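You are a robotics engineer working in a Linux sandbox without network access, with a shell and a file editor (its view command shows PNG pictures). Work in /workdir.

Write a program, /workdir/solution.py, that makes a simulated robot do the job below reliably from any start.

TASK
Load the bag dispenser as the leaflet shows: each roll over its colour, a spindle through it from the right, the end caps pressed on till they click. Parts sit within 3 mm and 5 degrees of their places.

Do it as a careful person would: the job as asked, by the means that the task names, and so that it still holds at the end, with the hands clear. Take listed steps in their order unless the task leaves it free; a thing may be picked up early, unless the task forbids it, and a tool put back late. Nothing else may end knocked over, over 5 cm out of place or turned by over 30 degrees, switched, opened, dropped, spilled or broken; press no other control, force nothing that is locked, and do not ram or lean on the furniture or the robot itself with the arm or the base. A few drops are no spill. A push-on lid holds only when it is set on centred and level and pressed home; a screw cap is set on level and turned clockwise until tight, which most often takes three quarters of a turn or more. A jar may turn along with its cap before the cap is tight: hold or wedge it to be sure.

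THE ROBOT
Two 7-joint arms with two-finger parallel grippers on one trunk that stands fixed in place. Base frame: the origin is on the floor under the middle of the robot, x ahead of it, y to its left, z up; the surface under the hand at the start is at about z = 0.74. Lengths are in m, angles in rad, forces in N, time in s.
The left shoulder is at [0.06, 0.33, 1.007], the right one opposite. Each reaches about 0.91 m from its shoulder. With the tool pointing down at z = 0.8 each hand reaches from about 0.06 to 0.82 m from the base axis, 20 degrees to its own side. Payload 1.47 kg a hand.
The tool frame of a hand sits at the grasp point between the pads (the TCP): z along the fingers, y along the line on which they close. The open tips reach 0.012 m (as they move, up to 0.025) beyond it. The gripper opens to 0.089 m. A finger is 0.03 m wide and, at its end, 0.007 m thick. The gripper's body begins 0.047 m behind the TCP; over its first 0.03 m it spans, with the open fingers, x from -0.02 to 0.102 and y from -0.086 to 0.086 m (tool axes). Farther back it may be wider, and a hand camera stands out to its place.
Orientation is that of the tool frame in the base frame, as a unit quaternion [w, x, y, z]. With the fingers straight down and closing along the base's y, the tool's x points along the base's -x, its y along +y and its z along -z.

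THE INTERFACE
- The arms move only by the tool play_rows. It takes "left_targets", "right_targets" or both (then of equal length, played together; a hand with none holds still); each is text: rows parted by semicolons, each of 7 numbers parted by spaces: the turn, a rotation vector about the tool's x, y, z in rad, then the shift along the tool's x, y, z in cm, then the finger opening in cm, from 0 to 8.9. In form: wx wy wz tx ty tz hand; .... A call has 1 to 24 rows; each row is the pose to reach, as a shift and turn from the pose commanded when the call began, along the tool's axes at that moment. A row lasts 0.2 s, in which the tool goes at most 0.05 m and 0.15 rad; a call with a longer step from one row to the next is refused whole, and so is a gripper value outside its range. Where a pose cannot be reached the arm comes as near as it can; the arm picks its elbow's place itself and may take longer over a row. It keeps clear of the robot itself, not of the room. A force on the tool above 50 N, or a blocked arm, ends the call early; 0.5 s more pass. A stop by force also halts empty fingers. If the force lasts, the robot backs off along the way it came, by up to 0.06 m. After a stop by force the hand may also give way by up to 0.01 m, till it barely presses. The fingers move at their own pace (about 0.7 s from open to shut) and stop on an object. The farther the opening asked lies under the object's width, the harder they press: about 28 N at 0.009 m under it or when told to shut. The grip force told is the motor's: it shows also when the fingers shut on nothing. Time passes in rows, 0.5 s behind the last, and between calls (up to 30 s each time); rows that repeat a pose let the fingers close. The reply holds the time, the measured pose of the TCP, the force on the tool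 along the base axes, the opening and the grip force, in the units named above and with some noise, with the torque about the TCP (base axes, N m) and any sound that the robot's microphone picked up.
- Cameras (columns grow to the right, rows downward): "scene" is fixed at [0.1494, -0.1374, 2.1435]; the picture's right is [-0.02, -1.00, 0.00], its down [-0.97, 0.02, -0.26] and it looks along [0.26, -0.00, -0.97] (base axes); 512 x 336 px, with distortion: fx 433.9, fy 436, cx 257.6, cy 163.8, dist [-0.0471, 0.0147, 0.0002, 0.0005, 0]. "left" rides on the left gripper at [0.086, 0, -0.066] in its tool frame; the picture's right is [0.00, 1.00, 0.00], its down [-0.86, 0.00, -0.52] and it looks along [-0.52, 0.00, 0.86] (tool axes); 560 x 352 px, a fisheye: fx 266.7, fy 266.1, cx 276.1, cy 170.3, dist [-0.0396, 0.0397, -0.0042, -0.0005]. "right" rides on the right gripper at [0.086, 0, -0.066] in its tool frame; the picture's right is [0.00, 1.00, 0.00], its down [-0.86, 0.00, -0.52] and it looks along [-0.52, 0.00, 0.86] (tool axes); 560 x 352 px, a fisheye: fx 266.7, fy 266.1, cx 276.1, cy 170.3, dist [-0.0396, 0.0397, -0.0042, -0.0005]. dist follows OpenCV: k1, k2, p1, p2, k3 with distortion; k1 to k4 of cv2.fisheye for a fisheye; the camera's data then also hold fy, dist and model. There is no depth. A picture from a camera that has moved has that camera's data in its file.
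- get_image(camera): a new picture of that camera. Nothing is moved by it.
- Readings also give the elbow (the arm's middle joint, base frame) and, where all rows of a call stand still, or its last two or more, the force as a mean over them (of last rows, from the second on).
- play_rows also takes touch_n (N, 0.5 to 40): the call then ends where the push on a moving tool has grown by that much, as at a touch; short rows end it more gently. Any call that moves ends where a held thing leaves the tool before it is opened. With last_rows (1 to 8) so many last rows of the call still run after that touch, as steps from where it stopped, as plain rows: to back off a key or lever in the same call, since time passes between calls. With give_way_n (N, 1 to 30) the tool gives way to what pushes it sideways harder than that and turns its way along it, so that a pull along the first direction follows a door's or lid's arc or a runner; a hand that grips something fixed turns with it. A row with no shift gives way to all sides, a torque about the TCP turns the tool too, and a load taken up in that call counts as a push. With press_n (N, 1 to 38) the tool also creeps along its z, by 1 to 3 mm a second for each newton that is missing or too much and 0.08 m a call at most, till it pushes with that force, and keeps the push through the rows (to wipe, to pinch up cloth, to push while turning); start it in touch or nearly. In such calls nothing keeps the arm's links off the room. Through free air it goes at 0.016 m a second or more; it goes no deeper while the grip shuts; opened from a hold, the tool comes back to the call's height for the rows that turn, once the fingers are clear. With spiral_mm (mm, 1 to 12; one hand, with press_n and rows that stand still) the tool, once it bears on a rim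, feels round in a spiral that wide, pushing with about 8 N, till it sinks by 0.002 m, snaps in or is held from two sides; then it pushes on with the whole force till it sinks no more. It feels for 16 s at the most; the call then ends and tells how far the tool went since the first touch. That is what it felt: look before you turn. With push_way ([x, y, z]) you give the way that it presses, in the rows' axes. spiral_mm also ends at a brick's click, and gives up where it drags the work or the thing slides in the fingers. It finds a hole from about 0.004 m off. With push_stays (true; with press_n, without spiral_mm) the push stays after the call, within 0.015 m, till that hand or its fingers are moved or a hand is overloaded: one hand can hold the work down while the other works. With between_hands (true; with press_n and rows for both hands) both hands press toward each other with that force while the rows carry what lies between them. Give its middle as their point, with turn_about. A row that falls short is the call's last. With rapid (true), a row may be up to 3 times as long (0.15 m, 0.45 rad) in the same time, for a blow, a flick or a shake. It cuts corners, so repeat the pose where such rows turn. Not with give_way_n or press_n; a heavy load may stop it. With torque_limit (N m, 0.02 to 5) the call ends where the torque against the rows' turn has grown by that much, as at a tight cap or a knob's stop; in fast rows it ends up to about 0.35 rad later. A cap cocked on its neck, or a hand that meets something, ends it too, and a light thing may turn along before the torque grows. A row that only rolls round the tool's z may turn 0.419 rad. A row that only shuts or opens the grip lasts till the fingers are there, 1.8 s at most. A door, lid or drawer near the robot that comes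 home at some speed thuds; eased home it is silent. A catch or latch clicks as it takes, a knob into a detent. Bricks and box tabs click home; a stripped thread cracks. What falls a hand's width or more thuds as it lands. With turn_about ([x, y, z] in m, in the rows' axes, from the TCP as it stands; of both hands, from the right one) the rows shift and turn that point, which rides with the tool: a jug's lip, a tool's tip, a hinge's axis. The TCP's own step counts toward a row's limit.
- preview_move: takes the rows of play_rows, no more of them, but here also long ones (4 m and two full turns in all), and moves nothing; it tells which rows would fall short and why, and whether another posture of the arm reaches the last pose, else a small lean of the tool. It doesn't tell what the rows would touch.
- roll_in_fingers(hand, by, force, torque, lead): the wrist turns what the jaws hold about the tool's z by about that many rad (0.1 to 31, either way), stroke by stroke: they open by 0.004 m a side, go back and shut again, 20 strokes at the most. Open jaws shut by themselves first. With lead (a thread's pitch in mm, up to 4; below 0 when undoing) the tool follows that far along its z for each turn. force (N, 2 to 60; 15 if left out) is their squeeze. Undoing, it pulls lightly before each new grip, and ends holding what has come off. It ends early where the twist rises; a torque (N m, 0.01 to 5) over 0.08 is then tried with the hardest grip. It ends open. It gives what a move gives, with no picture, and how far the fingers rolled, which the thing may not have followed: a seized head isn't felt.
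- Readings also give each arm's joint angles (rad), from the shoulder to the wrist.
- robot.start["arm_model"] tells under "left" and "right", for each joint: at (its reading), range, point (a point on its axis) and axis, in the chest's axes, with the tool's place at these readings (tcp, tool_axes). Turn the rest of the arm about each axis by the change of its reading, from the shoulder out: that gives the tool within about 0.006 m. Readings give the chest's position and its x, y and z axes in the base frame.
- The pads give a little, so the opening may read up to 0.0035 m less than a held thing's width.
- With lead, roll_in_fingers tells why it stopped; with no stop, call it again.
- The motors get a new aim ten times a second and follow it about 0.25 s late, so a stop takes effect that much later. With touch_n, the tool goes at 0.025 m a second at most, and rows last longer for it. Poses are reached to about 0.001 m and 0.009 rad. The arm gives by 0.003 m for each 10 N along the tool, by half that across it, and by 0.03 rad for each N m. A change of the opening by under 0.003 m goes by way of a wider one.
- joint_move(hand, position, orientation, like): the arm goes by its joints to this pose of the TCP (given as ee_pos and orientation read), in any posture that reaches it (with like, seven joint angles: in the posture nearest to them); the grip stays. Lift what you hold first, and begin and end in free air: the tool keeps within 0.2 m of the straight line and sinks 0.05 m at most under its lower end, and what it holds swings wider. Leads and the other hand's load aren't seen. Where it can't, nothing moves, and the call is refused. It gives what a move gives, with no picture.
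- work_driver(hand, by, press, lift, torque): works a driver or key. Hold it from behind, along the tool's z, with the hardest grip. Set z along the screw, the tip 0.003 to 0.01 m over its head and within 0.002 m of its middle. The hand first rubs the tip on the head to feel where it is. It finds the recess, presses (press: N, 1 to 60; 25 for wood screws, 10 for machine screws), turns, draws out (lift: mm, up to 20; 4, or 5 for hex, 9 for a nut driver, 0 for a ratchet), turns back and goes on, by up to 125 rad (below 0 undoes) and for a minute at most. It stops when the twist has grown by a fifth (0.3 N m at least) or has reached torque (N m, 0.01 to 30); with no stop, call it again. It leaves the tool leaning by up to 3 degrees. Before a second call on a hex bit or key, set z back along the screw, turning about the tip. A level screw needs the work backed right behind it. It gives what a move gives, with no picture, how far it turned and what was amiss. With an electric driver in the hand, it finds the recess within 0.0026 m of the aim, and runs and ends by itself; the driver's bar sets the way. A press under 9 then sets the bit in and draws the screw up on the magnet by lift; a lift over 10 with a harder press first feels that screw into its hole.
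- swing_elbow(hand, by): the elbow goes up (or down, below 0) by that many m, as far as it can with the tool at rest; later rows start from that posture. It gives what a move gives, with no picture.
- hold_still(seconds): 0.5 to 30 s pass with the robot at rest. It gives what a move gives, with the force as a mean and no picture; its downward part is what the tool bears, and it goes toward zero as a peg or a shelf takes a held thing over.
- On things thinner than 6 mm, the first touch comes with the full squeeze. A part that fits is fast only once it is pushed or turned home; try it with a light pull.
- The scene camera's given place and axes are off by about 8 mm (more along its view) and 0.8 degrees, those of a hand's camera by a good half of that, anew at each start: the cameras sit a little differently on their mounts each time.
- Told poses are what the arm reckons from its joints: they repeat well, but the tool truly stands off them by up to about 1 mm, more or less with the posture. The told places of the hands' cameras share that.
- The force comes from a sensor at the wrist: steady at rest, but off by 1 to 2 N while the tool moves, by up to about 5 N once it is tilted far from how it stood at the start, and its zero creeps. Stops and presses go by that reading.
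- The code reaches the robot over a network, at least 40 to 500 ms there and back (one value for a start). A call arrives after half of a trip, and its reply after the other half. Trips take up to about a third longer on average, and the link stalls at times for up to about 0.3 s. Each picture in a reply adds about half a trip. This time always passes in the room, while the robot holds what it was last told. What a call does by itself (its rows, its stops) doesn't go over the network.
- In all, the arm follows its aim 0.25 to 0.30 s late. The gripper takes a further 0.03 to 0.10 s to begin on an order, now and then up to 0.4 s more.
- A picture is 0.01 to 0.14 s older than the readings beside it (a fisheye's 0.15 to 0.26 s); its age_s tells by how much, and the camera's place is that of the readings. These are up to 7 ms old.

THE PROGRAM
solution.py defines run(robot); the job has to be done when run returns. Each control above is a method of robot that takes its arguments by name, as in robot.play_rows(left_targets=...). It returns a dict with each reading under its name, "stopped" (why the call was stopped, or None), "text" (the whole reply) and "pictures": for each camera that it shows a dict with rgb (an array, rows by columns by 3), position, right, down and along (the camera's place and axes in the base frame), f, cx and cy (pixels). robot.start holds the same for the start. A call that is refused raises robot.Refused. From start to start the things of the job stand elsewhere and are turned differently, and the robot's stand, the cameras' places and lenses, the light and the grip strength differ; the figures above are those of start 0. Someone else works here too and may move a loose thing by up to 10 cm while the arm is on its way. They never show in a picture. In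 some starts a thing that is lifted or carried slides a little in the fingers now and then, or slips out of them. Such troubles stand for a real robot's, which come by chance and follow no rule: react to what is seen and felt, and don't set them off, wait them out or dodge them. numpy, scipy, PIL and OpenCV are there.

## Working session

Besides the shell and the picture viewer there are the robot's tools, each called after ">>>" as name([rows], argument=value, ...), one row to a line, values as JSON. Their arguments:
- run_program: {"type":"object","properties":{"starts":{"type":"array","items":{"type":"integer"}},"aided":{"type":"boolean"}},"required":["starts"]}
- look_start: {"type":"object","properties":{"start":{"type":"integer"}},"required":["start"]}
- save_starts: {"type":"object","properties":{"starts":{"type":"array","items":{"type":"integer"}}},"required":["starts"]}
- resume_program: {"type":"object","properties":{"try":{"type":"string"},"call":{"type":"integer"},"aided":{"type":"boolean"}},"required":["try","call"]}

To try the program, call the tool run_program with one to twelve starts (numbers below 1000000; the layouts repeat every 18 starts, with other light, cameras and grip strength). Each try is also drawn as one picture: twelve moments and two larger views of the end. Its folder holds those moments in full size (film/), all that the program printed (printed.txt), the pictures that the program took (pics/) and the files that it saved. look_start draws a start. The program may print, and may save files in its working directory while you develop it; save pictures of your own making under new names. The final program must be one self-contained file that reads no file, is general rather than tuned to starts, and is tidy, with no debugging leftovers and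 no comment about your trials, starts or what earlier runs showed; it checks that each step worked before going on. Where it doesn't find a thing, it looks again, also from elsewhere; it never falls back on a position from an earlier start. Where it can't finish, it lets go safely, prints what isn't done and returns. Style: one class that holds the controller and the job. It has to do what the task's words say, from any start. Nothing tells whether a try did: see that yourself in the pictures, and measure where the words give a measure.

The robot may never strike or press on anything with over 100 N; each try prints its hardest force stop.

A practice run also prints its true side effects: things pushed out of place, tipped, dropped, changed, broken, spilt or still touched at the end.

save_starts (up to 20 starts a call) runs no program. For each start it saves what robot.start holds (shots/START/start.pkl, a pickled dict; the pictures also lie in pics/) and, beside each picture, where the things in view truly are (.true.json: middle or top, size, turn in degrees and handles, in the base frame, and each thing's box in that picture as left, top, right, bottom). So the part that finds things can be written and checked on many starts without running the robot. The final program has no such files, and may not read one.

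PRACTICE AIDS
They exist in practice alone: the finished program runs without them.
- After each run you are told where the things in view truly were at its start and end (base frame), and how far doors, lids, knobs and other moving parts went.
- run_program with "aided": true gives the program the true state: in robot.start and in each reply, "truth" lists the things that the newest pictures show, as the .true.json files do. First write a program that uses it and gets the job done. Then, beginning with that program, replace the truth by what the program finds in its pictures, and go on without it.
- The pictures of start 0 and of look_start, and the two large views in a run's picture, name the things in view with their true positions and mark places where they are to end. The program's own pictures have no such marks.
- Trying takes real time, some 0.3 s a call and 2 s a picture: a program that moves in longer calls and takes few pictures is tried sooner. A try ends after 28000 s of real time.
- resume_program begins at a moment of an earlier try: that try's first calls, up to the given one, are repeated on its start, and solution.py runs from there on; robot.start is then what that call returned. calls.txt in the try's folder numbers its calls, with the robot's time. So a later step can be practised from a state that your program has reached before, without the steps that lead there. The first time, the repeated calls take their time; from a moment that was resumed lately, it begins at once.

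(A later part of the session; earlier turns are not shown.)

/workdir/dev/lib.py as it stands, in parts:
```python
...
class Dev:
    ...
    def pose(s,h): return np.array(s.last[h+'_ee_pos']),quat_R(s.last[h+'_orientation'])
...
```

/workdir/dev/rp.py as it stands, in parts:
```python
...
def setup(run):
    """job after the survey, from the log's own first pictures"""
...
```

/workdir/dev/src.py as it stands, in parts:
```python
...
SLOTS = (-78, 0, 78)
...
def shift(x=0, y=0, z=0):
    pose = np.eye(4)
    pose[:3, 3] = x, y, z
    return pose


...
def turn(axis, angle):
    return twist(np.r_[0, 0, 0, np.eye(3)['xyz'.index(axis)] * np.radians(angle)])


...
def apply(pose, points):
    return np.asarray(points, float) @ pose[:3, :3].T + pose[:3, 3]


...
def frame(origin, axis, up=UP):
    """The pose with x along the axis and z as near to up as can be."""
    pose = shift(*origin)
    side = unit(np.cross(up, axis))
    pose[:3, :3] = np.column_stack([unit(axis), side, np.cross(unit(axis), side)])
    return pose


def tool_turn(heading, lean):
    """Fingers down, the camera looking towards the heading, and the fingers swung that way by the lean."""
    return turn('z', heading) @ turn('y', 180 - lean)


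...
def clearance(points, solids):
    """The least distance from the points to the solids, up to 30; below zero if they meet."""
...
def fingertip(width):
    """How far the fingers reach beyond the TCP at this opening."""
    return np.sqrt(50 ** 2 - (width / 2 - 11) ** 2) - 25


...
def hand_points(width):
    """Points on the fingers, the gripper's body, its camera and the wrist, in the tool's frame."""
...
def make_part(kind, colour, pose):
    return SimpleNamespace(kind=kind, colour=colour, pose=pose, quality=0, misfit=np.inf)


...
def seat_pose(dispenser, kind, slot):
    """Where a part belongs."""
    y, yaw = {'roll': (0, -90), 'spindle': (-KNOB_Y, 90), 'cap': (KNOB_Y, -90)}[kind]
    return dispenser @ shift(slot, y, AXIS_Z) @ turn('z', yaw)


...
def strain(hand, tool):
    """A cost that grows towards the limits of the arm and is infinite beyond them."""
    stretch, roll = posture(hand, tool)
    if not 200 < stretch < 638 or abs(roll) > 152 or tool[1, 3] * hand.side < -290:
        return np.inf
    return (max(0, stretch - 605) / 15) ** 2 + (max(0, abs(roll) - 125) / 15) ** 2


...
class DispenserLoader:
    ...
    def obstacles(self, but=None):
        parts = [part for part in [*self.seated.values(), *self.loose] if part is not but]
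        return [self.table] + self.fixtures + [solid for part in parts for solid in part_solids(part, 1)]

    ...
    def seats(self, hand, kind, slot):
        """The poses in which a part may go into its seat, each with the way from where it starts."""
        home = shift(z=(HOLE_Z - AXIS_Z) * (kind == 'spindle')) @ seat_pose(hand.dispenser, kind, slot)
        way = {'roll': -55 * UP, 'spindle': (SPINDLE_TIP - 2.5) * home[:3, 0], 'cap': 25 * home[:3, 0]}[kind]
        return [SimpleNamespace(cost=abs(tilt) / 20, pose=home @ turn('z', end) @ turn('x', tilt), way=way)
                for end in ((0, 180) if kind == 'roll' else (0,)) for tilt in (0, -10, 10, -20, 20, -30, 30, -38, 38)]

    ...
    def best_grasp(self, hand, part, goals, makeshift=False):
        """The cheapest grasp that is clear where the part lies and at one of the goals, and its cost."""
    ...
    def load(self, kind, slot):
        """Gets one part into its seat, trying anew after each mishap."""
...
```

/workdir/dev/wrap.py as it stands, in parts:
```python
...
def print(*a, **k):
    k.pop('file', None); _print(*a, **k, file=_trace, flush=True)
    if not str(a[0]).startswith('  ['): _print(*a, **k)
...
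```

```bash
cd /workdir/dev && grep -n -v "seat_error\|\[stops" ../runs/017_start58/trace.txt | sed -n 60,175p | cut -c1-190
```

```text
70:  [215-216] advance ['right', 3] 0.96 (0.0s)
72:  [220-222] check ['spindle', 0] True (0.4s)
73:  [193-222] load ['spindle', 0]  (7.3s)
74:  [224-230] inspect ['spindle', 'orange'] [ 417.8 -520.6  761.7] axis [12.6 99.2 -0.9] q 1.00 | err [-0.6  2.3 -0. ] yaw 0.8 tilt 90 (3.4s)
75:  [230-230] best_grasp ['right', 'spindle'] cost 4.4 grip [-10.   0.  22.] axis [-94.    0.   34.2] z [ -7.3  34.6 -93.5] y [-98.4  12.6  12.3] (0.5s)
76:  [230-235] take ['right', 'spindle']  (0.1s)
77:  [236-237] measure_held ['right'] grip [-9.6  0.  21.9] axis [-168.2    0.    61.2] | err [1.  1.7 0.3] yaw 13.3 tilt 89 (0.2s)
78:  [238-240] aim_spindle ['right'] grip [-9.6  0.  21.9] axis [-168.9    1.3   59.2] | err [0.3 1.4 1.1] yaw -2.2 tilt 90 (0.3s)
79:  [241-242] advance ['right'] 148.45 (0.0s)
80:  [242-243] advance ['right', -24] 24.75 (0.0s)
81:  [245-246] advance ['right', 3] 0.95 (0.0s)
83:  [249-251] check ['spindle', 78] True (0.3s)
84:  [222-251] load ['spindle', 78]  (5.2s)
85:  [254-260] inspect ['cap', 'orange'] [558.2 -18.1 753.3] axis [ 17.8 -98.4  -1.6] q 1.00 | err [-1.8 -1.1  0.3] yaw 1.3 tilt 90 (3.6s)
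86:  [260-260] best_grasp ['left', 'cap'] cost 1.1 grip [-10.   0.  21.] axis [-98.5   0.   17.4] z [  0.8 -15.9 -98.7] y [98.4 17.9 -2. ] (0.2s)
87:  [260-265] take ['left', 'cap']  (0.1s)
88:  [266-269] back_spindle [-78]  (0.0s)
89:  [269-270] measure_held ['left'] grip [-10.3  -0.3  20.5] axis [-176.2   -0.    31.4] | err [-0.9 -0.6  0.4] yaw -10.9 tilt 91 (0.2s)
90:  [270-271] advance ['left', 9] 0.15 (0.0s)
91:  [270-272] press_cap ['left'] True (0.0s)
93:  [276-279] check ['cap', -78] True (0.4s)
94:  [251-279] load ['cap', -78]  (4.9s)
95:  [281-285] inspect ['cap', 'orange'] [633.6 -87.  752. ] axis [  7.5 -99.7   1.1] q 0.96 | err [-1.4 -2.  -1. ] yaw 1.3 tilt 90 (1.8s)
96:  [285-285] best_grasp ['left', 'cap']  (0.9s)
97:  [287-287] best_grasp ['left', 'cap']  (2.6s)
98:  [287-287] best_grasp ['right', 'cap']  (2.6s)
99:  [287-293] inspect ['cap', 'orange'] [718.6  -4.6 753.1] axis [ 83.5 -55.   -0.3] q 1.00 | err [-1.4 -1.6  0.1] yaw 0.6 tilt 90 (3.6s)
100:  [293-293] best_grasp ['left', 'cap'] cost 1.0 grip [10.  0. 21.] axis [98.5  0.  17.4] z [ 14.2  -9.4 -98.5] y [-55.  -83.5   0. ] (0.2s)
101:  [293-298] take ['left', 'cap']  (0.2s)
102:  [299-302] back_spindle [0]  (0.0s)
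103:  [302-303] measure_held ['left'] grip [10.2  0.9 22.4] axis [176.4   0.   30.2] | err [-1.5 -0.8 -1. ] yaw -126.8 tilt 90 (0.2s)
104:  [304-305] advance ['left', 9] 0.09 (0.0s)
105:  [304-306] press_cap ['left'] True (0.0s)
107:  [310-314] check ['cap', 0] True (0.4s)
108:  [279-314] load ['cap', 0]  (13.1s)
109:  [316-320] inspect ['cap', 'orange'] [633.4 -86.9 753.1] axis [  7.6 -99.7  -1.4] q 1.00 | err [-1.6 -1.9  0.1] yaw 1.3 tilt 90 (1.4s)
110:  [320-320] best_grasp ['left', 'cap']  (0.8s)
111:  [322-322] best_grasp ['left', 'cap']  (2.3s)
112:  [322-322] best_grasp ['right', 'cap']  (2.3s)
113:  [322-326] inspect ['cap', 'orange'] [633.8 -86.1 753.7] axis [  8.2 -99.6  -2. ] q 0.98 | err [-1.2 -1.1  0.7] yaw 1.7 tilt 90 (1.4s)
114:  [326-326] best_grasp ['left', 'cap']  (0.8s)
115:  [328-328] best_grasp ['left', 'cap']  (2.1s)
116:  [328-328] best_grasp ['right', 'cap']  (2.3s)
117:  [330-334] inspect ['cap', 'orange'] [633.7 -86.8 753.7] axis [  9.1 -99.5  -3.8] q 0.92 | err [-1.3 -1.8  0.7] yaw 2.2 tilt 90 (1.7s)
118:  [334-334] best_grasp ['left', 'cap']  (0.8s)
119:  [336-336] best_grasp ['left', 'cap']  (2.3s)
120:  [336-336] best_grasp ['right', 'cap']  (2.5s)
121:  [336-340] inspect ['cap', 'orange'] [633.9 -86.7 753.3] axis [  9.2 -99.6  -2. ] q 0.98 | err [-1.1 -1.7  0.3] yaw 2.3 tilt 90 (1.4s)
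122:  [340-340] best_grasp ['left', 'cap']  (0.8s)
123:  [342-342] best_grasp ['left', 'cap']  (2.2s)
124:  [342-342] best_grasp ['right', 'cap']  (2.4s)
125:  [344-348] inspect ['cap', 'orange'] [633.5 -87.4 752.2] axis [  8.9 -99.6   2. ] q 1.00 | err [-1.5 -2.4 -0.8] yaw 2.1 tilt 90 (1.5s)
126:  [348-348] best_grasp ['left', 'cap']  (0.7s)
127:  [350-350] best_grasp ['left', 'cap']  (2.3s)
128:  [350-350] best_grasp ['right', 'cap']  (2.4s)
129:  [350-354] inspect ['cap', 'orange'] [633.3 -86.8 753.4] axis [  7.8 -99.7   0.9] q 0.94 | err [-1.7 -1.8  0.4] yaw 1.5 tilt 90 (1.3s)
130:  [354-354] best_grasp ['left', 'cap']  (0.7s)
131:  [356-356] best_grasp ['left', 'cap']  (2.2s)
132:  [356-356] best_grasp ['right', 'cap']  (2.4s)
133:  [358-362] inspect ['cap', 'orange'] [633.6 -86.8 754.1] axis [ 10.1 -99.5  -0.9] q 0.96 | err [-1.4 -1.8  1.1] yaw 2.8 tilt 90 (1.5s)
134:  [362-362] best_grasp ['left', 'cap']  (0.8s)
135:  [364-364] best_grasp ['left', 'cap']  (2.2s)
136:  [364-364] best_grasp ['right', 'cap']  (2.3s)
137:  [364-368] inspect ['cap', 'orange'] [633.7 -86.8 753. ] axis [  9.1 -99.5  -3.2] q 0.94 | err [-1.3 -1.8  0. ] yaw 2.2 tilt 90 (1.6s)
138:  [368-368] best_grasp ['left', 'cap']  (0.7s)
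139:  [370-370] best_grasp ['left', 'cap']  (2.1s)
140:  [370-370] best_grasp ['right', 'cap']  (2.3s)
141:  [372-376] inspect ['cap', 'orange'] [633.5 -87.3 753.5] axis [  8.3 -99.7  -0.5] q 1.00 | err [-1.5 -2.3  0.5] yaw 1.7 tilt 90 (1.5s)
142:  [376-376] best_grasp ['left', 'cap']  (0.8s)
143:  [378-378] best_grasp ['left', 'cap']  (2.3s)
144:  [378-378] best_grasp ['right', 'cap']  (2.2s)
145:  [378-382] inspect ['cap', 'orange'] [633.5 -86.7 753.3] axis [  8.7 -99.6  -0.7] q 0.94 | err [-1.5 -1.7  0.3] yaw 2.0 tilt 90 (1.9s)
146:  [382-382] best_grasp ['left', 'cap']  (0.8s)
147:  [384-384] best_grasp ['left', 'cap']  (2.3s)
148:  [384-384] best_grasp ['right', 'cap']  (2.4s)
149:  [396-403] inspect ['cap', 'orange']  (1.7s)
150:  [403-410] inspect ['cap', 'orange']  (1.7s)
151:  [410-416] inspect ['cap', 'orange']  (1.7s)
152:  [419-426] inspect ['cap', 'orange']  (1.7s)
153:  [426-432] inspect ['cap', 'orange']  (1.6s)
154:  [432-438] inspect ['cap', 'orange']  (1.6s)
155:  [441-448] inspect ['cap', 'orange']  (1.7s)
156:  [450-457] inspect ['cap', 'orange']  (1.7s)
157:  [457-463] inspect ['cap', 'orange']  (1.7s)
158:  [463-473] inspect ['cap', 'orange']  (2.2s)
159:  [477-483] inspect ['cap', 'orange']  (1.7s)
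160:  [483-489] inspect ['cap', 'orange']  (1.7s)
161:  [489-495] inspect ['cap', 'orange']  (1.7s)
162:Trying again: no cap was found that can be taken.
163:  [498-502] inspect ['cap', 'orange'] [633.5 -87.1 753. ] axis [  8.6 -99.6   1. ] q 1.00 | err [-1.5 -2.1 -0. ] yaw 1.9 tilt 90 (1.4s)
164:  [502-502] best_grasp ['left', 'cap']  (0.8s)
165:  [504-504] best_grasp ['left', 'cap']  (2.2s)
166:  [504-504] best_grasp ['right', 'cap']  (2.3s)
167:  [504-508] inspect ['cap', 'orange'] [633.1 -87.1 752.8] axis [  7.8 -99.7   0.2] q 0.95 | err [-1.9 -2.1 -0.2] yaw 1.5 tilt 90 (1.4s)
168:  [508-508] best_grasp ['left', 'cap']  (0.8s)
169:  [510-510] best_grasp ['left', 'cap']  (2.2s)
170:  [510-510] best_grasp ['right', 'cap']  (2.3s)
171:  [512-516] inspect ['cap', 'orange'] [634.  -86.8 753.4] axis [  9.  -99.6  -2.6] q 1.00 | err [-1.  -1.8  0.4] yaw 2.2 tilt 90 (1.7s)
172:  [516-516] best_grasp ['left', 'cap']  (0.9s)
173:  [518-518] best_grasp ['left', 'cap']  (2.3s)
174:  [518-518] best_grasp ['right', 'cap']  (2.4s)
175:  [518-522] inspect ['cap', 'orange'] [633.5 -86.6 753.6] axis [  8.9 -99.6   0.8] q 1.00 | err [-1.5 -1.6  0.6] yaw 2.1 tilt 90 (1.7s)
176:  [522-522] best_grasp ['left', 'cap']  (0.8s)
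177:  [524-524] best_grasp ['left', 'cap']  (2.2s)
178:  [524-524] best_grasp ['right', 'cap']  (2.4s)
179:  [526-530] inspect ['cap', 'orange'] [633.5 -87.5 752.4] axis [  9.4 -99.5   2.3] q 1.00 | err [-1.5 -2.5 -0.6] yaw 2.4 tilt 90 (1.6s)
180:  [530-530] best_grasp ['left', 'cap']  (0.8s)
181:  [532-532] best_grasp ['left', 'cap']  (2.3s)
182:  [532-532] best_grasp ['right', 'cap']  (2.5s)
183:  [532-536] inspect ['cap', 'orange'] [633.7 -86.5 753.8] axis [  8.1 -99.6  -2.8] q 0.91 | err [-1.3 -1.5  0.8] yaw 1.6 tilt 90 (1.6s)
184:  [536-536] best_grasp ['left', 'cap']  (0.9s)
185:  [538-538] best_grasp ['left', 'cap']  (2.5s)
186:  [538-538] best_grasp ['right', 'cap']  (2.6s)
187:  [540-544] inspect ['cap', 'orange'] [633.6 -87.2 752.7] axis [ 10.8 -99.4  -0.8] q 1.00 | err [-1.4 -2.2 -0.3] yaw 3.2 tilt 90 (2.0s)
188:  [544-544] best_grasp ['left', 'cap']  (0.8s)
189:  [546-546] best_grasp ['left', 'cap']  (2.4s)
```

```bash
cd /workdir/dev && grep -B7 -A3 "cannot be brought" ../runs/017_start61/trace.txt ../runs/017_start57/trace.txt -h | cut -c1-200
```

```text
  [127-141] bed_roll ['left']  (0.0s)
  [143-143] seat_error ['left', 'roll', -78] [ 0.1 -0.7  0.1] (0.1s)
  [141-143] check ['roll', -78] True (0.4s)
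  [111-143] load ['roll', -78]  (3.8s)
  [146-152] inspect ['spindle', 'orange'] [ 522.7 -462.3  761.6] axis [-27.4  96.2   0. ] q 0.99 | err [0.6 2.  0.6] yaw -0.1 tilt 90 (7.2s)
  [152-152] best_grasp ['right', 'spindle'] cost 11.7 grip [10. -0. 17.] axis [100.   0.   0.] z [-27.3  -7.8 -95.9] y [ 92.2  26.3 -28.3] (3.4s)
  [152-157] take ['right', 'spindle']  (0.1s)
Trying again: the spindle cannot be brought to its place in this grip.
dropping spindle at [ 385.9 -513.7  904.5] call 162
  [157-164] set_down ['right'] !! the spindle slipped out of the right hand
Trying again: the spindle slipped out of the right hand.
--
  [215-216] advance ['right', 3] 0.64 (0.0s)
  [221-221] seat_error ['right', 'spindle', 0] [-0.5 -1.1  0. ] (0.2s)
  [219-221] check ['spindle', 0] True (0.4s)
  [193-221] load ['spindle', 0]  (10.1s)
  [223-229] inspect ['spindle', 'orange'] [ 637.  -429.   761.8] axis [-28.1  96.    0. ] q 1.00 | err [0.3 2.1 0.8] yaw 0.3 tilt 90 (3.6s)
  [229-229] best_grasp ['right', 'spindle'] cost 11.6 grip [-10.   0.  17.] axis [-100.    0.    0.] z [ 23.    6.7 -97.1] y [-93.2 -27.3 -23.9] (2.5s)
  [229-235] take ['right', 'spindle']  (0.1s)
Trying again: the spindle cannot be brought to its place in this grip.
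  [240-241] advance ['right', 1] 1.43 (0.0s)
  [235-244] set_down ['right']  (0.3s)
  [246-252] inspect ['spindle', 'orange'] [ 389.1 -485.   753.7] axis [-0.5 99.7 -7.8] q 0.95 | err [-0.3  2.2 -1.9] yaw -89.7 tilt 93 (3.6s)
--
  [220-221] advance ['right', 3] 1.0 (0.0s)
  [226-226] seat_error ['right', 'spindle', 0] [-1.4 -1.6  0. ] (0.2s)
  [224-226] check ['spindle', 0] True (0.4s)
  [192-226] load ['spindle', 0]  (7.8s)
  [228-234] inspect ['spindle', 'orange'] [ 592.1 -546.1  761.6] axis [58.3 81.2  0.9] q 0.97 | err [-0.7  2.5  1.3] yaw 0.3 tilt 90 (3.7s)
  [234-234] best_grasp ['right', 'spindle'] cost 5.3 grip [-10.   0.  22.] axis [-94.    0.   34.2] z [ 35.9  17.3 -91.7] y [-79.4  57.3 -20.3] (0.5s)
  [234-239] take ['right', 'spindle']  (0.1s)
Trying again: the spindle cannot be brought to its place in this grip.
  [242-243] advance ['right', 1] 1.09 (0.0s)
  [239-246] set_down ['right']  (0.2s)
  [248-255] inspect ['spindle', 'orange'] [ 350.  -555.3  754.3] axis [ 0.8 99.6 -8.7] q 0.93 | err [-1.3  1.9 -2.1] yaw 89.5 tilt 93 (3.5s)
  [255-255] best_grasp ['right', 'spindle'] cost 4.6 grip [-10.   0.  22.] axis [-94.    0.   34.2] z [ -4.1  25.9 -96.5] y [-99.9   1.2   4.5] (0.3s)
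  [255-260] take ['right', 'spindle']  (0.1s)
Trying again: the spindle cannot be brought to its place in this grip.
  [263-264] advance ['right', 1] 0.78 (0.0s)
  [260-267] set_down ['right']  (0.2s)
  [269-276] inspect ['spindle', 'orange'] [ 370.8 -676.5  754.1] axis [-0.3 99.7 -7.8] q 0.93 | err [-2.5  1.7 -1.6] yaw -89.8 tilt 93 (3.6s)
```

```bash
cd /workdir/dev && grep -n "plan\|dropping" ../runs/017_start58/trace.txt; grep -n -m3 -B4 "out of reach" ../runs/017_start58/trace.txt | cut -c1-160; python - <<'EOF'
import pickle,numpy as np
log=pickle.load(open('/workdir/runs/017_start58/log.pkl','rb'))
last=None
for i,(n,k,r) in enumerate(log[:130]):
    if isinstance(r,str): continue
    c=[np.round(np.array(t['centre'])*1000).astype(int).tolist() for t in r.get('truth',[]) if t['name']=='end cap' and 0.6<t['centre'][0]<0.7]
    if c and c!=last: print(i,c); last=c
for i in range(len(log)-75,len(log)-55):
    n,k,r=log[i]
    if n!='get_image' and not isinstance(r,str): print(i,n,list(k)[:1],r['left_ee_pos'],np.degrees(r['left_joint angles']).round(),r['stopped'],r['left_ft_force'])
    else: print(i,n,r if isinstance(r,str) else '')
EOF
```

```text
1:plan {'roll': [0, 0.4155021553257756], 'spindle': [0, 0.5157269825220867], 'cap': [2, 0.157478336766455]}
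10:dropping roll at [649.2  18.1 879.4] call 42
50:dropping spindle at [ 532.2 -521.1  860.4] call 163
342-  [1057-1057] best_grasp ['left', 'cap']  (0.9s)
343-  [1059-1059] best_grasp ['left', 'cap']  (2.3s)
344-  [1059-1059] best_grasp ['right', 'cap']  (2.5s)
345-  [1060] swing left [130.7 -13.4 -93.7 107.7 -14.2  71.9 131.4]
346:  [1062-1065] inspect ['cap', 'orange', ''] !! the left hand did not get there: out of reach
347:Trying again: the left hand did not get there: out of reach.
348-  [1066] swing left [175.2 -76.9 -91.1  71.2 -80.6  86.3 116.9]
349-  [1069] swing left [ 170.2  -21.5 -140.5   94.9  -15.7   53.9  123.5]
350:  [1068-1072] inspect ['cap', 'orange', ''] !! the left hand did not get there: out of reach
0 [[668, -60, 753]]
45 [[635, -85, 753]]
1228 play_rows ['left_targets'] [0.5734, 0.0211, 0.9933] [151. -70. -76.  95. -77.  89. 145.] None [0.5, -0.1, -0.7]
1229 get_image 
1230 swing_elbow ['hand'] [0.5741, 0.0221, 0.9931] [ 167.  -19. -131.  100.  -17.   53.  117.] None [0.7, 0.2, -0.5]
1231 play_rows ['left_targets'] [0.6111, -0.0656, 0.8728] [ 175.  -52. -122.   84.  -53.   56.  154.] None [0.5, -0.1, -0.3]
1232 get_image 
1233 play_rows ['left_targets'] [0.6102, -0.069, 0.8731] [175. -79. -88.  71. -84.  89. 113.] None [0.2, 0.0, -0.2]
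1234 swing_elbow ['hand'] [0.6104, -0.0687, 0.873] [175. -77. -92.  71. -81.  87. 113.] None [0.3, 0.3, -0.4]
1235 play_rows ['left_targets'] [0.5732, 0.022, 0.9928] [150. -67. -78.  96. -74.  86. 145.] None [0.7, -0.1, -0.7]
1236 get_image 
1237 swing_elbow ['hand'] [0.5732, 0.0221, 0.9933] [ 169.  -18. -133.  101.  -15.   52.  115.] None [0.4, 0.0, -0.7]
1238 play_rows ['left_targets'] [0.6109, -0.0644, 0.8728] [ 175.  -52. -122.   85.  -53.   56.  154.] None [0.6, -0.1, -0.6]
1239 get_image 
1240 play_rows ['left_targets'] [0.6096, -0.0688, 0.8725] [175. -76. -92.  71. -80.  86. 111.] None [0.3, -0.4, -0.5]
1241 swing_elbow ['hand'] [0.6096, -0.0688, 0.8727] [175. -76. -92.  71. -80.  86. 112.] None [0.6, -0.1, -0.7]
1242 play_rows ['left_targets'] [0.5732, 0.0213, 0.9939] [150. -66. -78.  95. -73.  86. 144.] None [0.4, 0.2, -0.7]
1243 get_image 
1244 swing_elbow ['hand'] [0.5738, 0.022, 0.9934] [ 160.  -23. -121.  100.  -23.   54.  120.] None [0.7, 0.0, -0.5]
1245 play_rows ['left_targets'] [0.6112, -0.0653, 0.8729] [ 175.  -52. -122.   85.  -53.   56.  154.] None [0.7, 0.0, -0.6]
1246 get_image 
1247 play_rows ['left_targets'] [0.6095, -0.0684, 0.8728] [175. -76. -92.  71. -80.  86. 112.] None [0.5, -0.1, -0.5]
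```

```bash
cd /workdir/dev && cat > t33.py <<'EOF'
from rp import *
for run,slot,knob,axis in (('017_start61',-78,(522.7,-462.3,761.6),(-27.4,96.2,0)),('017_start61',78,(637,-429,761.8),(-28.1,96,0)),('017_start57',78,(592.1,-546.1,761.6),(58.3,81.2,.9))):
    J=setup(run); h=J.hands['right']
    for s in SLOTS:
        J.seated['roll',s]=make_part('roll','blue',seat_pose(J.dispenser,'roll',s))
        if s<slot: J.seated['spindle',s]=make_part('spindle','orange',seat_pose(J.dispenser,'spindle',s))
    print(run,slot,'leaflet',J.fixtures[-1].pose[:3,3],J.fixtures[-1].half)
    for spin in (0,10,16,22):
        part=make_part('spindle','orange',frame(knob,axis)@turn('x',spin)); J.loose=[part]
        g,c=J.best_grasp(h,part,J.seats(h,'spindle',slot)); print(' spin',spin,'cost',round(c,1),g and (g.grip[:3,3],g.grip[:3,0]))
    part=make_part('spindle','orange',frame(knob,axis)); J.loose=[]
    for lean in (0,10,20,30,40):
        way=tool_turn(0,lean); tool=way@shift(-10,0,8-fingertip(26)); grip=inv(tool); row=[]
        for goal in J.seats(h,'spindle',slot):
            T=goal.pose@inv(grip); B=shift(*-goal.way)@T
            gaps=[clearance(apply(p,pts),J.obstacles()) for p,pts in ((T,hand_points(26)),(T,hand_points(42)),(B,hand_points(26)),(T@shift(z=-45),hand_points(42)),(T@shift(z=-20),hand_points(42)))]
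            row.append(f"{max(strain(h,T),strain(h,B)):.1f}/{min(gaps):.1f}({np.argmin(gaps)})")
        print('  lean',lean,' '.join(row))
EOF
python t33.py
```

```text
017_start61 -78 leaflet [ 892.17 -105.08  703.01] [153.   231.27 301.75]
 spin 0 cost 10.4 (array([10.  , -0.  , 16.96]), array([1., 0., 0.]))
 spin 10 cost 11.1 (array([10.  , -0.  , 16.96]), array([1., 0., 0.]))
 spin 16 cost 11.5 (array([10.  , -0.  , 16.96]), array([1., 0., 0.]))
 spin 22 cost 11.9 (array([10.  , -0.  , 16.96]), array([1., 0., 0.]))
  lean 0 0.0/-0.5(1) 0.0/-0.6(1) 0.0/-0.5(1) 0.0/-0.6(1) 0.0/-0.5(1) 0.0/-0.6(4) 0.0/-0.6(1) 0.0/-0.6(3) 0.0/-0.6(4)
  lean 10 0.0/-1.9(1) 0.0/-1.9(1) 0.0/-1.9(1) 0.0/-1.9(1) 0.0/-1.9(1) 0.0/-1.9(1) 0.0/-1.9(1) 0.0/-1.9(1) 0.0/-2.0(0)
  lean 20 0.0/-1.9(0) 0.0/-1.9(0) 0.0/-1.9(0) 0.0/-1.9(0) 0.0/-1.9(0) 0.0/-1.9(0) 0.0/-1.9(0) 0.0/-1.9(0) 0.0/-1.9(0)
  lean 30 0.0/-2.0(0) 0.0/-1.9(0) 0.0/-2.0(0) 0.0/-1.9(0) 0.0/-2.0(0) 0.0/-1.9(0) 0.0/-2.0(0) 0.0/-2.0(0) 0.0/-2.0(0)
  lean 40 0.0/-1.8(0) 0.0/-1.8(0) 0.0/-1.8(0) 0.0/-1.8(0) 0.0/-1.8(0) 0.0/-1.8(0) 0.0/-1.8(0) 0.0/-1.8(0) 0.0/-1.8(0)
017_start61 78 leaflet [ 892.17 -105.08  703.01] [153.   231.27 301.75]
 spin 0 cost 10.7 (array([10.  , -0.  , 16.96]), array([1., 0., 0.]))
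 spin 10 cost 11.4 (array([10.  , -0.  , 16.96]), array([1., 0., 0.]))
 spin 16 cost 11.8 (array([10.  , -0.  , 16.96]), array([1., 0., 0.]))
 spin 22 cost 12.2 (array([10.  , -0.  , 16.96]), array([1., 0., 0.]))
  lean 0 0.0/-0.4(1) 0.0/-0.4(1) 0.0/-0.4(1) 0.0/-0.6(0) 0.2/-0.6(0) 0.0/-0.6(0) inf/-0.6(0) 0.0/-0.6(0) inf/-0.6(0)
  lean 10 0.0/-1.8(1) 0.0/-1.8(1) 0.0/-1.8(1) 0.0/-1.8(1) 0.0/-1.8(1) 0.0/-1.8(1) inf/-1.8(1) 0.0/-2.0(0) inf/-1.8(1)
  lean 20 0.0/-2.0(0) 0.0/-2.0(0) 0.0/-2.0(0) 0.0/-2.0(0) 0.2/-2.0(0) 0.0/-2.0(0) inf/-2.0(0) 0.0/-2.0(0) inf/-2.0(0)
  lean 30 0.0/-2.0(0) 0.0/-2.0(1) 0.0/-2.0(1) 0.0/-2.0(0) 0.5/-2.0(1) 0.0/-2.0(0) inf/-2.0(1) 0.0/-2.0(0) inf/-2.0(1)
  lean 40 0.0/-1.9(0) 0.0/-1.9(0) 0.0/-1.9(0) 0.0/-1.9(0) 0.9/-1.9(0) 0.0/-1.9(0) inf/-1.9(0) 0.0/-1.9(0) inf/-1.9(0)
017_start57 78 leaflet [ 903.21 -177.1   706.63] [153.   233.44 296.84]
 spin 0 cost 4.9 (array([-10.  ,   0.  ,  21.96]), array([-0.94,  0.  ,  0.34]))
 spin 10 cost 5.6 (array([-10.  ,   0.  ,  21.96]), array([-0.94,  0.  ,  0.34]))
 spin 16 cost 6.1 (array([-10.  ,   0.  ,  21.96]), array([-0.94,  0.  ,  0.34]))
 spin 22 cost 6.9 (array([-10.  ,   0.  ,  21.96]), array([-0.94,  0.  ,  0.34]))
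  lean 0 0.0/-1.4(1) 0.0/-1.4(4) 0.0/-1.4(1) 0.0/-1.5(4) 0.0/-1.4(1) 0.0/-1.5(1) inf/-1.4(1) 0.0/-1.5(3) inf/-1.4(1)
  lean 10 0.0/-2.0(1) 0.0/-2.0(1) 0.0/-2.0(1) 0.0/-2.0(1) 0.6/-2.0(1) 0.0/-2.0(0) inf/-2.0(0) 0.0/-2.0(1) inf/-2.0(0)
  lean 20 0.0/-2.0(1) 0.0/-2.0(1) 0.0/-2.0(1) 0.0/-2.0(1) 1.7/-2.0(1) 0.0/-2.0(1) inf/-2.0(1) 0.0/-2.0(1) inf/-1.9(1)
  lean 30 0.0/-1.9(0) 0.0/-1.9(0) 0.0/-1.9(0) 0.0/-1.9(0) 3.3/-1.9(0) 0.0/-1.9(0) inf/-1.9(0) 0.0/-1.9(0) inf/-1.9(0)
  lean 40 0.0/-1.9(1) 0.0/-1.9(1) 0.0/-1.9(1) 0.0/-1.9(1) inf/-1.9(1) 0.0/-1.9(1) inf/-1.9(1) 0.0/-1.9(1) inf/-1.9(1)
```

```bash
cd /workdir && wc -l parts/* && cat build.sh && cat parts/1_geometry.py parts/3_plans.py
```

```text
  217 parts/1_geometry.py
  350 parts/2_vision.py
   63 parts/3_plans.py
  806 parts/4_job.py
 1436 total
#!/bin/bash
# build.sh [dev [extra.py]]
cd /workdir
cat parts/1_geometry.py parts/2_vision.py parts/3_plans.py parts/4_job.py > dev/src.py
cp dev/src.py solution.py
if [ "$1" = dev ]; then cat dev/wrap.py $2 >> solution.py; fi
python -m pyflakes dev/src.py 2>/dev/null; python -c "import ast;ast.parse(open('solution.py').read())"
"""Loads the bag dispenser: each roll over its colour, a spindle through it from the right, a cap on from the left.

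Lengths are in mm, angles in degrees unless said otherwise, and poses are 4 x 4 matrices in the base frame.
The dispenser's frame stands on the table under its middle, with x towards the back and y to the left.
A part's frame has x along its axis, towards a spindle's tip or a cap's bore, and a spindle's origin is in its knob.
"""
import contextlib
import functools
import itertools
import math
from types import SimpleNamespace

import cv2
import numpy as np
from numpy.linalg import inv, norm
from scipy import ndimage
from scipy.optimize import minimize, nnls
from scipy.spatial.transform import Rotation

TABLE_Z = 740
SLOTS = (-78, 0, 78)
LABEL_Z, AXIS_Z, HOLE_Z, WALL_TOP = 4.3, 57, 58.2, 80
WALL_INSIDE, WALL_OUTSIDE, HOLE_RADIUS = 74.5, 78.5, 5.1
KNOB_Y = 89
BAND = 16
SPINDLE_TIP, SHAFT_RADIUS = 179, 4
CAMERA_IN_TOOL = np.array([86., 0, -66])
UP = np.array([0., 0, 1])

# profile: (place along the axis, half the width); lean, shifts and depths: the grasps, the best first.
KINDS = {
    'roll': SimpleNamespace(profile=((-70, 22.5), (-69, 23.3), (69, 23.3), (70, 22.5)), sides=32, width=47, opening=64,
                            hand='left', lean=0, shifts=(0, -15, 15, -30, 30), depths=(16, 11, 6)),
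    'spindle': SimpleNamespace(profile=((-10, 12), (-9, 13), (9, 13), (10, 12)), sides=8, width=26, opening=42,
                               hand='right', lean=20, shifts=(10, 8, 4, 0), depths=(8, 5, 3)),
    'cap': SimpleNamespace(profile=((-10, 11), (-8, 13), (9.4, 13), (10, 12.4)), sides=8, width=26, opening=40,
                           hand='left', lean=10, shifts=(10, 7, 13, 0, -7, -12), depths=(7, 4, 2)),
}
ROLL_COLOURS = ('green', 'black', 'blue')
# Weights of red, green and blue under which a thing's outline is a step down, whatever lies behind it.
CONTRAST = {'orange': (1, -1.25, 0), 'green': (-0.6, 1, -0.6), 'blue': (-1.3, 0, 1), 'black': (0, -0.6, 0),
            'label': (-0.6, 0, 0)}


# ---------------------------------------------------------------- poses and solids

def shift(x=0, y=0, z=0):
    pose = np.eye(4)
    pose[:3, 3] = x, y, z
    return pose


def twist(step):
    """The pose for a shift and a rotation vector (rad)."""
    pose = shift(*step[:3])
    pose[:3, :3] = cv2.Rodrigues(np.array(step[3:6], float))[0]
    return pose


def turn(axis, angle):
    return twist(np.r_[0, 0, 0, np.eye(3)['xyz'.index(axis)] * np.radians(angle)])


def rotation_vector(pose):
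    return Rotation.from_matrix(pose[:3, :3]).as_rotvec()


def apply(pose, points):
    return np.asarray(points, float) @ pose[:3, :3].T + pose[:3, 3]


def unit(vectors):
    return vectors / (norm(vectors, axis=-1, keepdims=True) + 1e-12)


def frame(origin, axis, up=UP):
    """The pose with x along the axis and z as near to up as can be."""
    pose = shift(*origin)
    side = unit(np.cross(up, axis))
    pose[:3, :3] = np.column_stack([unit(axis), side, np.cross(unit(axis), side)])
    return pose


def tool_turn(heading, lean):
    """Fingers down, the camera looking towards the heading, and the fingers swung that way by the lean."""
    return turn('z', heading) @ turn('y', 180 - lean)


def difference(a, b):
    """How far apart two poses are: the distance and the angle."""
    return norm(a[:3, 3] - b[:3, 3]), np.degrees(norm(rotation_vector(inv(a) @ b)))


def mix(a, b, share):
    """The pose that share of the way from a to b."""
    step = inv(a) @ b
    return a @ twist(np.r_[step[:3, 3], rotation_vector(step)] * share)


def glide(start, goal, spin=0, step=40):
    """Poses along a straight line. The tool turns by spin about the vertical, and the rest by the shortest way."""
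    rest = rotation_vector(inv(start) @ turn('z', -spin) @ goal)
    way = goal[:3, 3] - start[:3, 3]
    count = int(max(norm(way) / step, (abs(np.radians(spin)) + norm(rest)) / 0.14)) + 1
    poses = []
    for share in np.arange(1, count + 1) / count:
        poses.append(turn('z', spin * share) @ start @ twist(np.r_[0, 0, 0, rest * share]))
        poses[-1][:3, 3] = start[:3, 3] + way * share
    return poses


def box(pose, x, y, z, rounded=False):
    """A solid between these bounds in the pose's frame; a rounded one is a cylinder along x."""
    bounds = np.sort([x, y, z]).astype(float)
    middle = pose @ shift(*bounds.mean(1))
    return SimpleNamespace(pose=middle, inverse=inv(middle), half=np.ptp(bounds, axis=1) / 2, rounded=rounded)


def clearance(points, solids):
    """The least distance from the points to the solids, up to 30; below zero if they meet."""
    least = 30.0
    middle = points.mean(0)
    extent = norm(points - middle, axis=1).max()
    for solid in solids:
        if norm(np.maximum(abs(apply(solid.inverse, middle)) - solid.half, 0)) - extent > least:
            continue
        local = apply(solid.inverse, points)
        beyond = abs(local) - solid.half
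        if solid.rounded:
            beyond = np.c_[beyond[:, 0], np.hypot(local[:, 1], local[:, 2]) - solid.half[1]]
        least = min(least, (norm(np.maximum(beyond, 0), axis=1) + np.minimum(beyond.max(1), 0)).min())
        if least < 0:
            break
    return least


def hidden(eye, points, solids):
    """Which of the points lie behind one of the solids, seen from the eye."""
    blocked = np.zeros(len(points), bool)
    for solid in solids:
        start = apply(solid.inverse, eye)
        way = apply(solid.inverse, points) - start + 1e-9
        first, second = (-solid.half - start) / way, (solid.half - start) / way
        enter, leave = np.minimum(first, second).max(1), np.maximum(first, second).min(1)
        blocked |= (enter < leave) & (enter > 0) & (enter < 0.99)
    return blocked


def skin(solid, spacing):
    """Points on a solid's surface."""
    steps = [np.linspace(-1, 1, int(2 * half / spacing) + 2) for half in solid.half]
    grid = np.stack(np.meshgrid(*steps), -1).reshape(-1, 3)
    grid = grid[abs(grid).max(1) == 1]
    if solid.rounded:
        grid[:, 1:] = unit(grid[:, 1:]) * abs(grid[:, 1:]).max(1, keepdims=True)
    return apply(solid.pose, grid * solid.half)


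def fingertip(width):
    """How far the fingers reach beyond the TCP at this opening."""
    return np.sqrt(50 ** 2 - (width / 2 - 11) ** 2) - 25


def finger_solids(tool, width):
    tip, inside = fingertip(width), width / 2
    knuckle = np.array([0, inside + 8, tip - 42])
    elbow = np.array([0, np.interp(width, (0, 24, 55, 89), (48, 60, 72, 84)),
                      np.interp(width, (0, 24, 55, 89), (-42, -47, -57, -72))])
    solids = []
    for side in (tool, tool @ turn('z', 180)):
        solids += [box(side, (-15.5, 15.5), (inside, inside + 7), (tip - 42, tip)),
                   box(side, (-12, 12), (inside + 7, inside + 13.5), (tip - 50, tip - 11)),
                   box(side @ frame(knuckle, elbow - knuckle), (0, norm(elbow - knuckle) + 5), (-9, 9), (-18, 8))]
    return solids


@functools.lru_cache(None)
def hand_points(width):
    """Points on the fingers, the gripper's body, its camera and the wrist, in the tool's frame."""
    tool = np.eye(4)
    body = [box(tool, (-24, 24), (-55, 55), (-85, -48)), box(tool, (-39, 39), (-55, 55), (-170, -85)),
            box(tool, (-58, -33), (-18, 18), (-125, -84)), box(tool, (75, 112), (-14, 14), (-104, -69)),
            box(turn('y', 90), (170, 290), (-50, 50), (-50, 50), rounded=True)]
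    return np.vstack([skin(solid, 8) for solid in finger_solids(tool, width)] + [skin(solid, 18) for solid in body])


def dispenser_solids(dispenser):
    solids = [box(dispenser, (-118, 118), (-WALL_INSIDE, WALL_INSIDE), (0, 4.5))]
    for side in (dispenser, dispenser @ turn('z', 180)):
        solids += [box(side, (-118, 118), (WALL_INSIDE, WALL_OUTSIDE), (0, WALL_TOP)),
                   box(side, (-10, 10), (WALL_OUTSIDE, 99), (0, 4)),
                   box(side, (-109, 109), (47, 57), (0, 33.5))]
        solids += [box(side, posts, (47, 57), (0, 58))
                   for posts in ((-109, -102.5), (-53.5, -24.5), (24.5, 53.5), (102.5, 109))]
    return solids


def make_part(kind, colour, pose):
    return SimpleNamespace(kind=kind, colour=colour, pose=pose, quality=0, misfit=np.inf)


def part_solids(part, margin=0):
    end, radius = np.max(KINDS[part.kind].profile, 0) + margin
    radius /= np.cos(np.pi / KINDS[part.kind].sides)
    solids = [box(part.pose, (-end, end), (-radius, radius), (-radius, radius), rounded=True)]
    if part.kind == 'spindle':
        shaft = (-SHAFT_RADIUS - margin, SHAFT_RADIUS + margin)
        solids.append(box(part.pose, (end, SPINDLE_TIP), shaft, shaft, rounded=True))
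    return solids


def seat_pose(dispenser, kind, slot):
    """Where a part belongs."""
    y, yaw = {'roll': (0, -90), 'spindle': (-KNOB_Y, 90), 'cap': (KNOB_Y, -90)}[kind]
    return dispenser @ shift(slot, y, AXIS_Z) @ turn('z', yaw)


# ---------------------------------------------------------------- reach and grasps

def posture(hand, tool):
    """How far the arm stretches for this pose of the tool, and about where its last joint then stands."""
    along = tool[:3, 2]
    out = tool[:3, 3] - 247 * along - hand.shoulder
    radial = unit(out - along * (out @ along))
    return norm(out - 76 * radial), hand.side * np.degrees(np.arctan2(radial @ tool[:3, 1], radial @ tool[:3, 0]))


def strain(hand, tool):
    """A cost that grows towards the limits of the arm and is infinite beyond them."""
    stretch, roll = posture(hand, tool)
    if not 200 < stretch < 638 or abs(roll) > 152 or tool[1, 3] * hand.side < -290:
        return np.inf
    return (max(0, stretch - 605) / 15) ** 2 + (max(0, abs(roll) - 125) / 15) ** 2


def tightness(gap):
    return np.inf if gap < 0.8 else max(0, 4 - gap) ** 2 / 3


def looking_pose(hand, target, heading, lean, distance, off_axis, swing):
    """The tool's pose at which its camera has the target so far away, and so far off the fingers' direction.
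    The whole is swung about the target towards the shoulder, to spare the arm."""
    back = unit(np.cross(target - hand.shoulder, UP)) * np.radians(swing)
    tool = twist(np.r_[0, 0, 0, back]) @ tool_turn(heading, lean)
    sight = apply(turn('y', -off_axis), distance * UP)
    return shift(*target - apply(tool, CAMERA_IN_TOOL + sight)) @ tool


def grasps(part, makeshift):
    """The ways to take a part, the cheapest first. Each has the tool's pose, and the grip: the part's pose in the tool.
    Makeshift ones, a cap by its ends or a spindle by its shaft, only serve to lay it somewhere else.
    A roll should keep its tilt round its own axis, since it rolls back to the side that it lay on."""
    kind = KINDS[part.kind]
    if part.kind == 'roll':
        spins = [(0, frame(part.pose[:3, 3], part.pose[:3, 0]) @ turn('x', spin)) for spin in range(-40, 41, 10)]
    else:
        spins = [(abs(askew) / 8, part.pose @ turn('x', spin + askew))
                 for spin in range(0, 360, 45) for askew in (0, -8, 8, -16, 16)]
    holds = [(kind.width, 0, 0)]
    if makeshift:
        holds += {'roll': [], 'spindle': [(8, 0, x) for x in (55, 85, 115)], 'cap': [(20, 90, 0)]}[part.kind]
    found = []
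    for (width, heading, x), flipped, lean in itertools.product(holds, (0, 1), range(-80, 81, 10)):
        way = shift(x) @ tool_turn(heading, lean) @ turn('z', 180 * flipped)
        cost = abs(lean - kind.lean) / 15 + 3 * (width != kind.width)
        if part.kind == 'spindle' and (flipped or lean < kind.lean):
            cost += 6
        grips = [(cost + 0.5 * i + 0.7 * j, way @ shift(-along if flipped else along, 0, depth - fingertip(width)))
                 for i, along in enumerate(kind.shifts) for j, depth in enumerate(kind.depths)]
        grips = [(cost, inv(tool), tool) for cost, tool in grips]
        for askew, pose in spins:
            upward = (pose @ way)[2]
            if upward[2] < -0.57 and pose[2, 2] > -0.3:
                found += [SimpleNamespace(cost=cost + askew + 4 * abs(upward[1]), tool=pose @ tool, grip=grip,
                                          width=width, opening=width + kind.opening - kind.width,
                                          tilt=pose[2, 1] if part.kind == 'roll' else None)
                          for cost, grip, tool in grips]
    return sorted(found, key=lambda grasp: grasp.cost)
```

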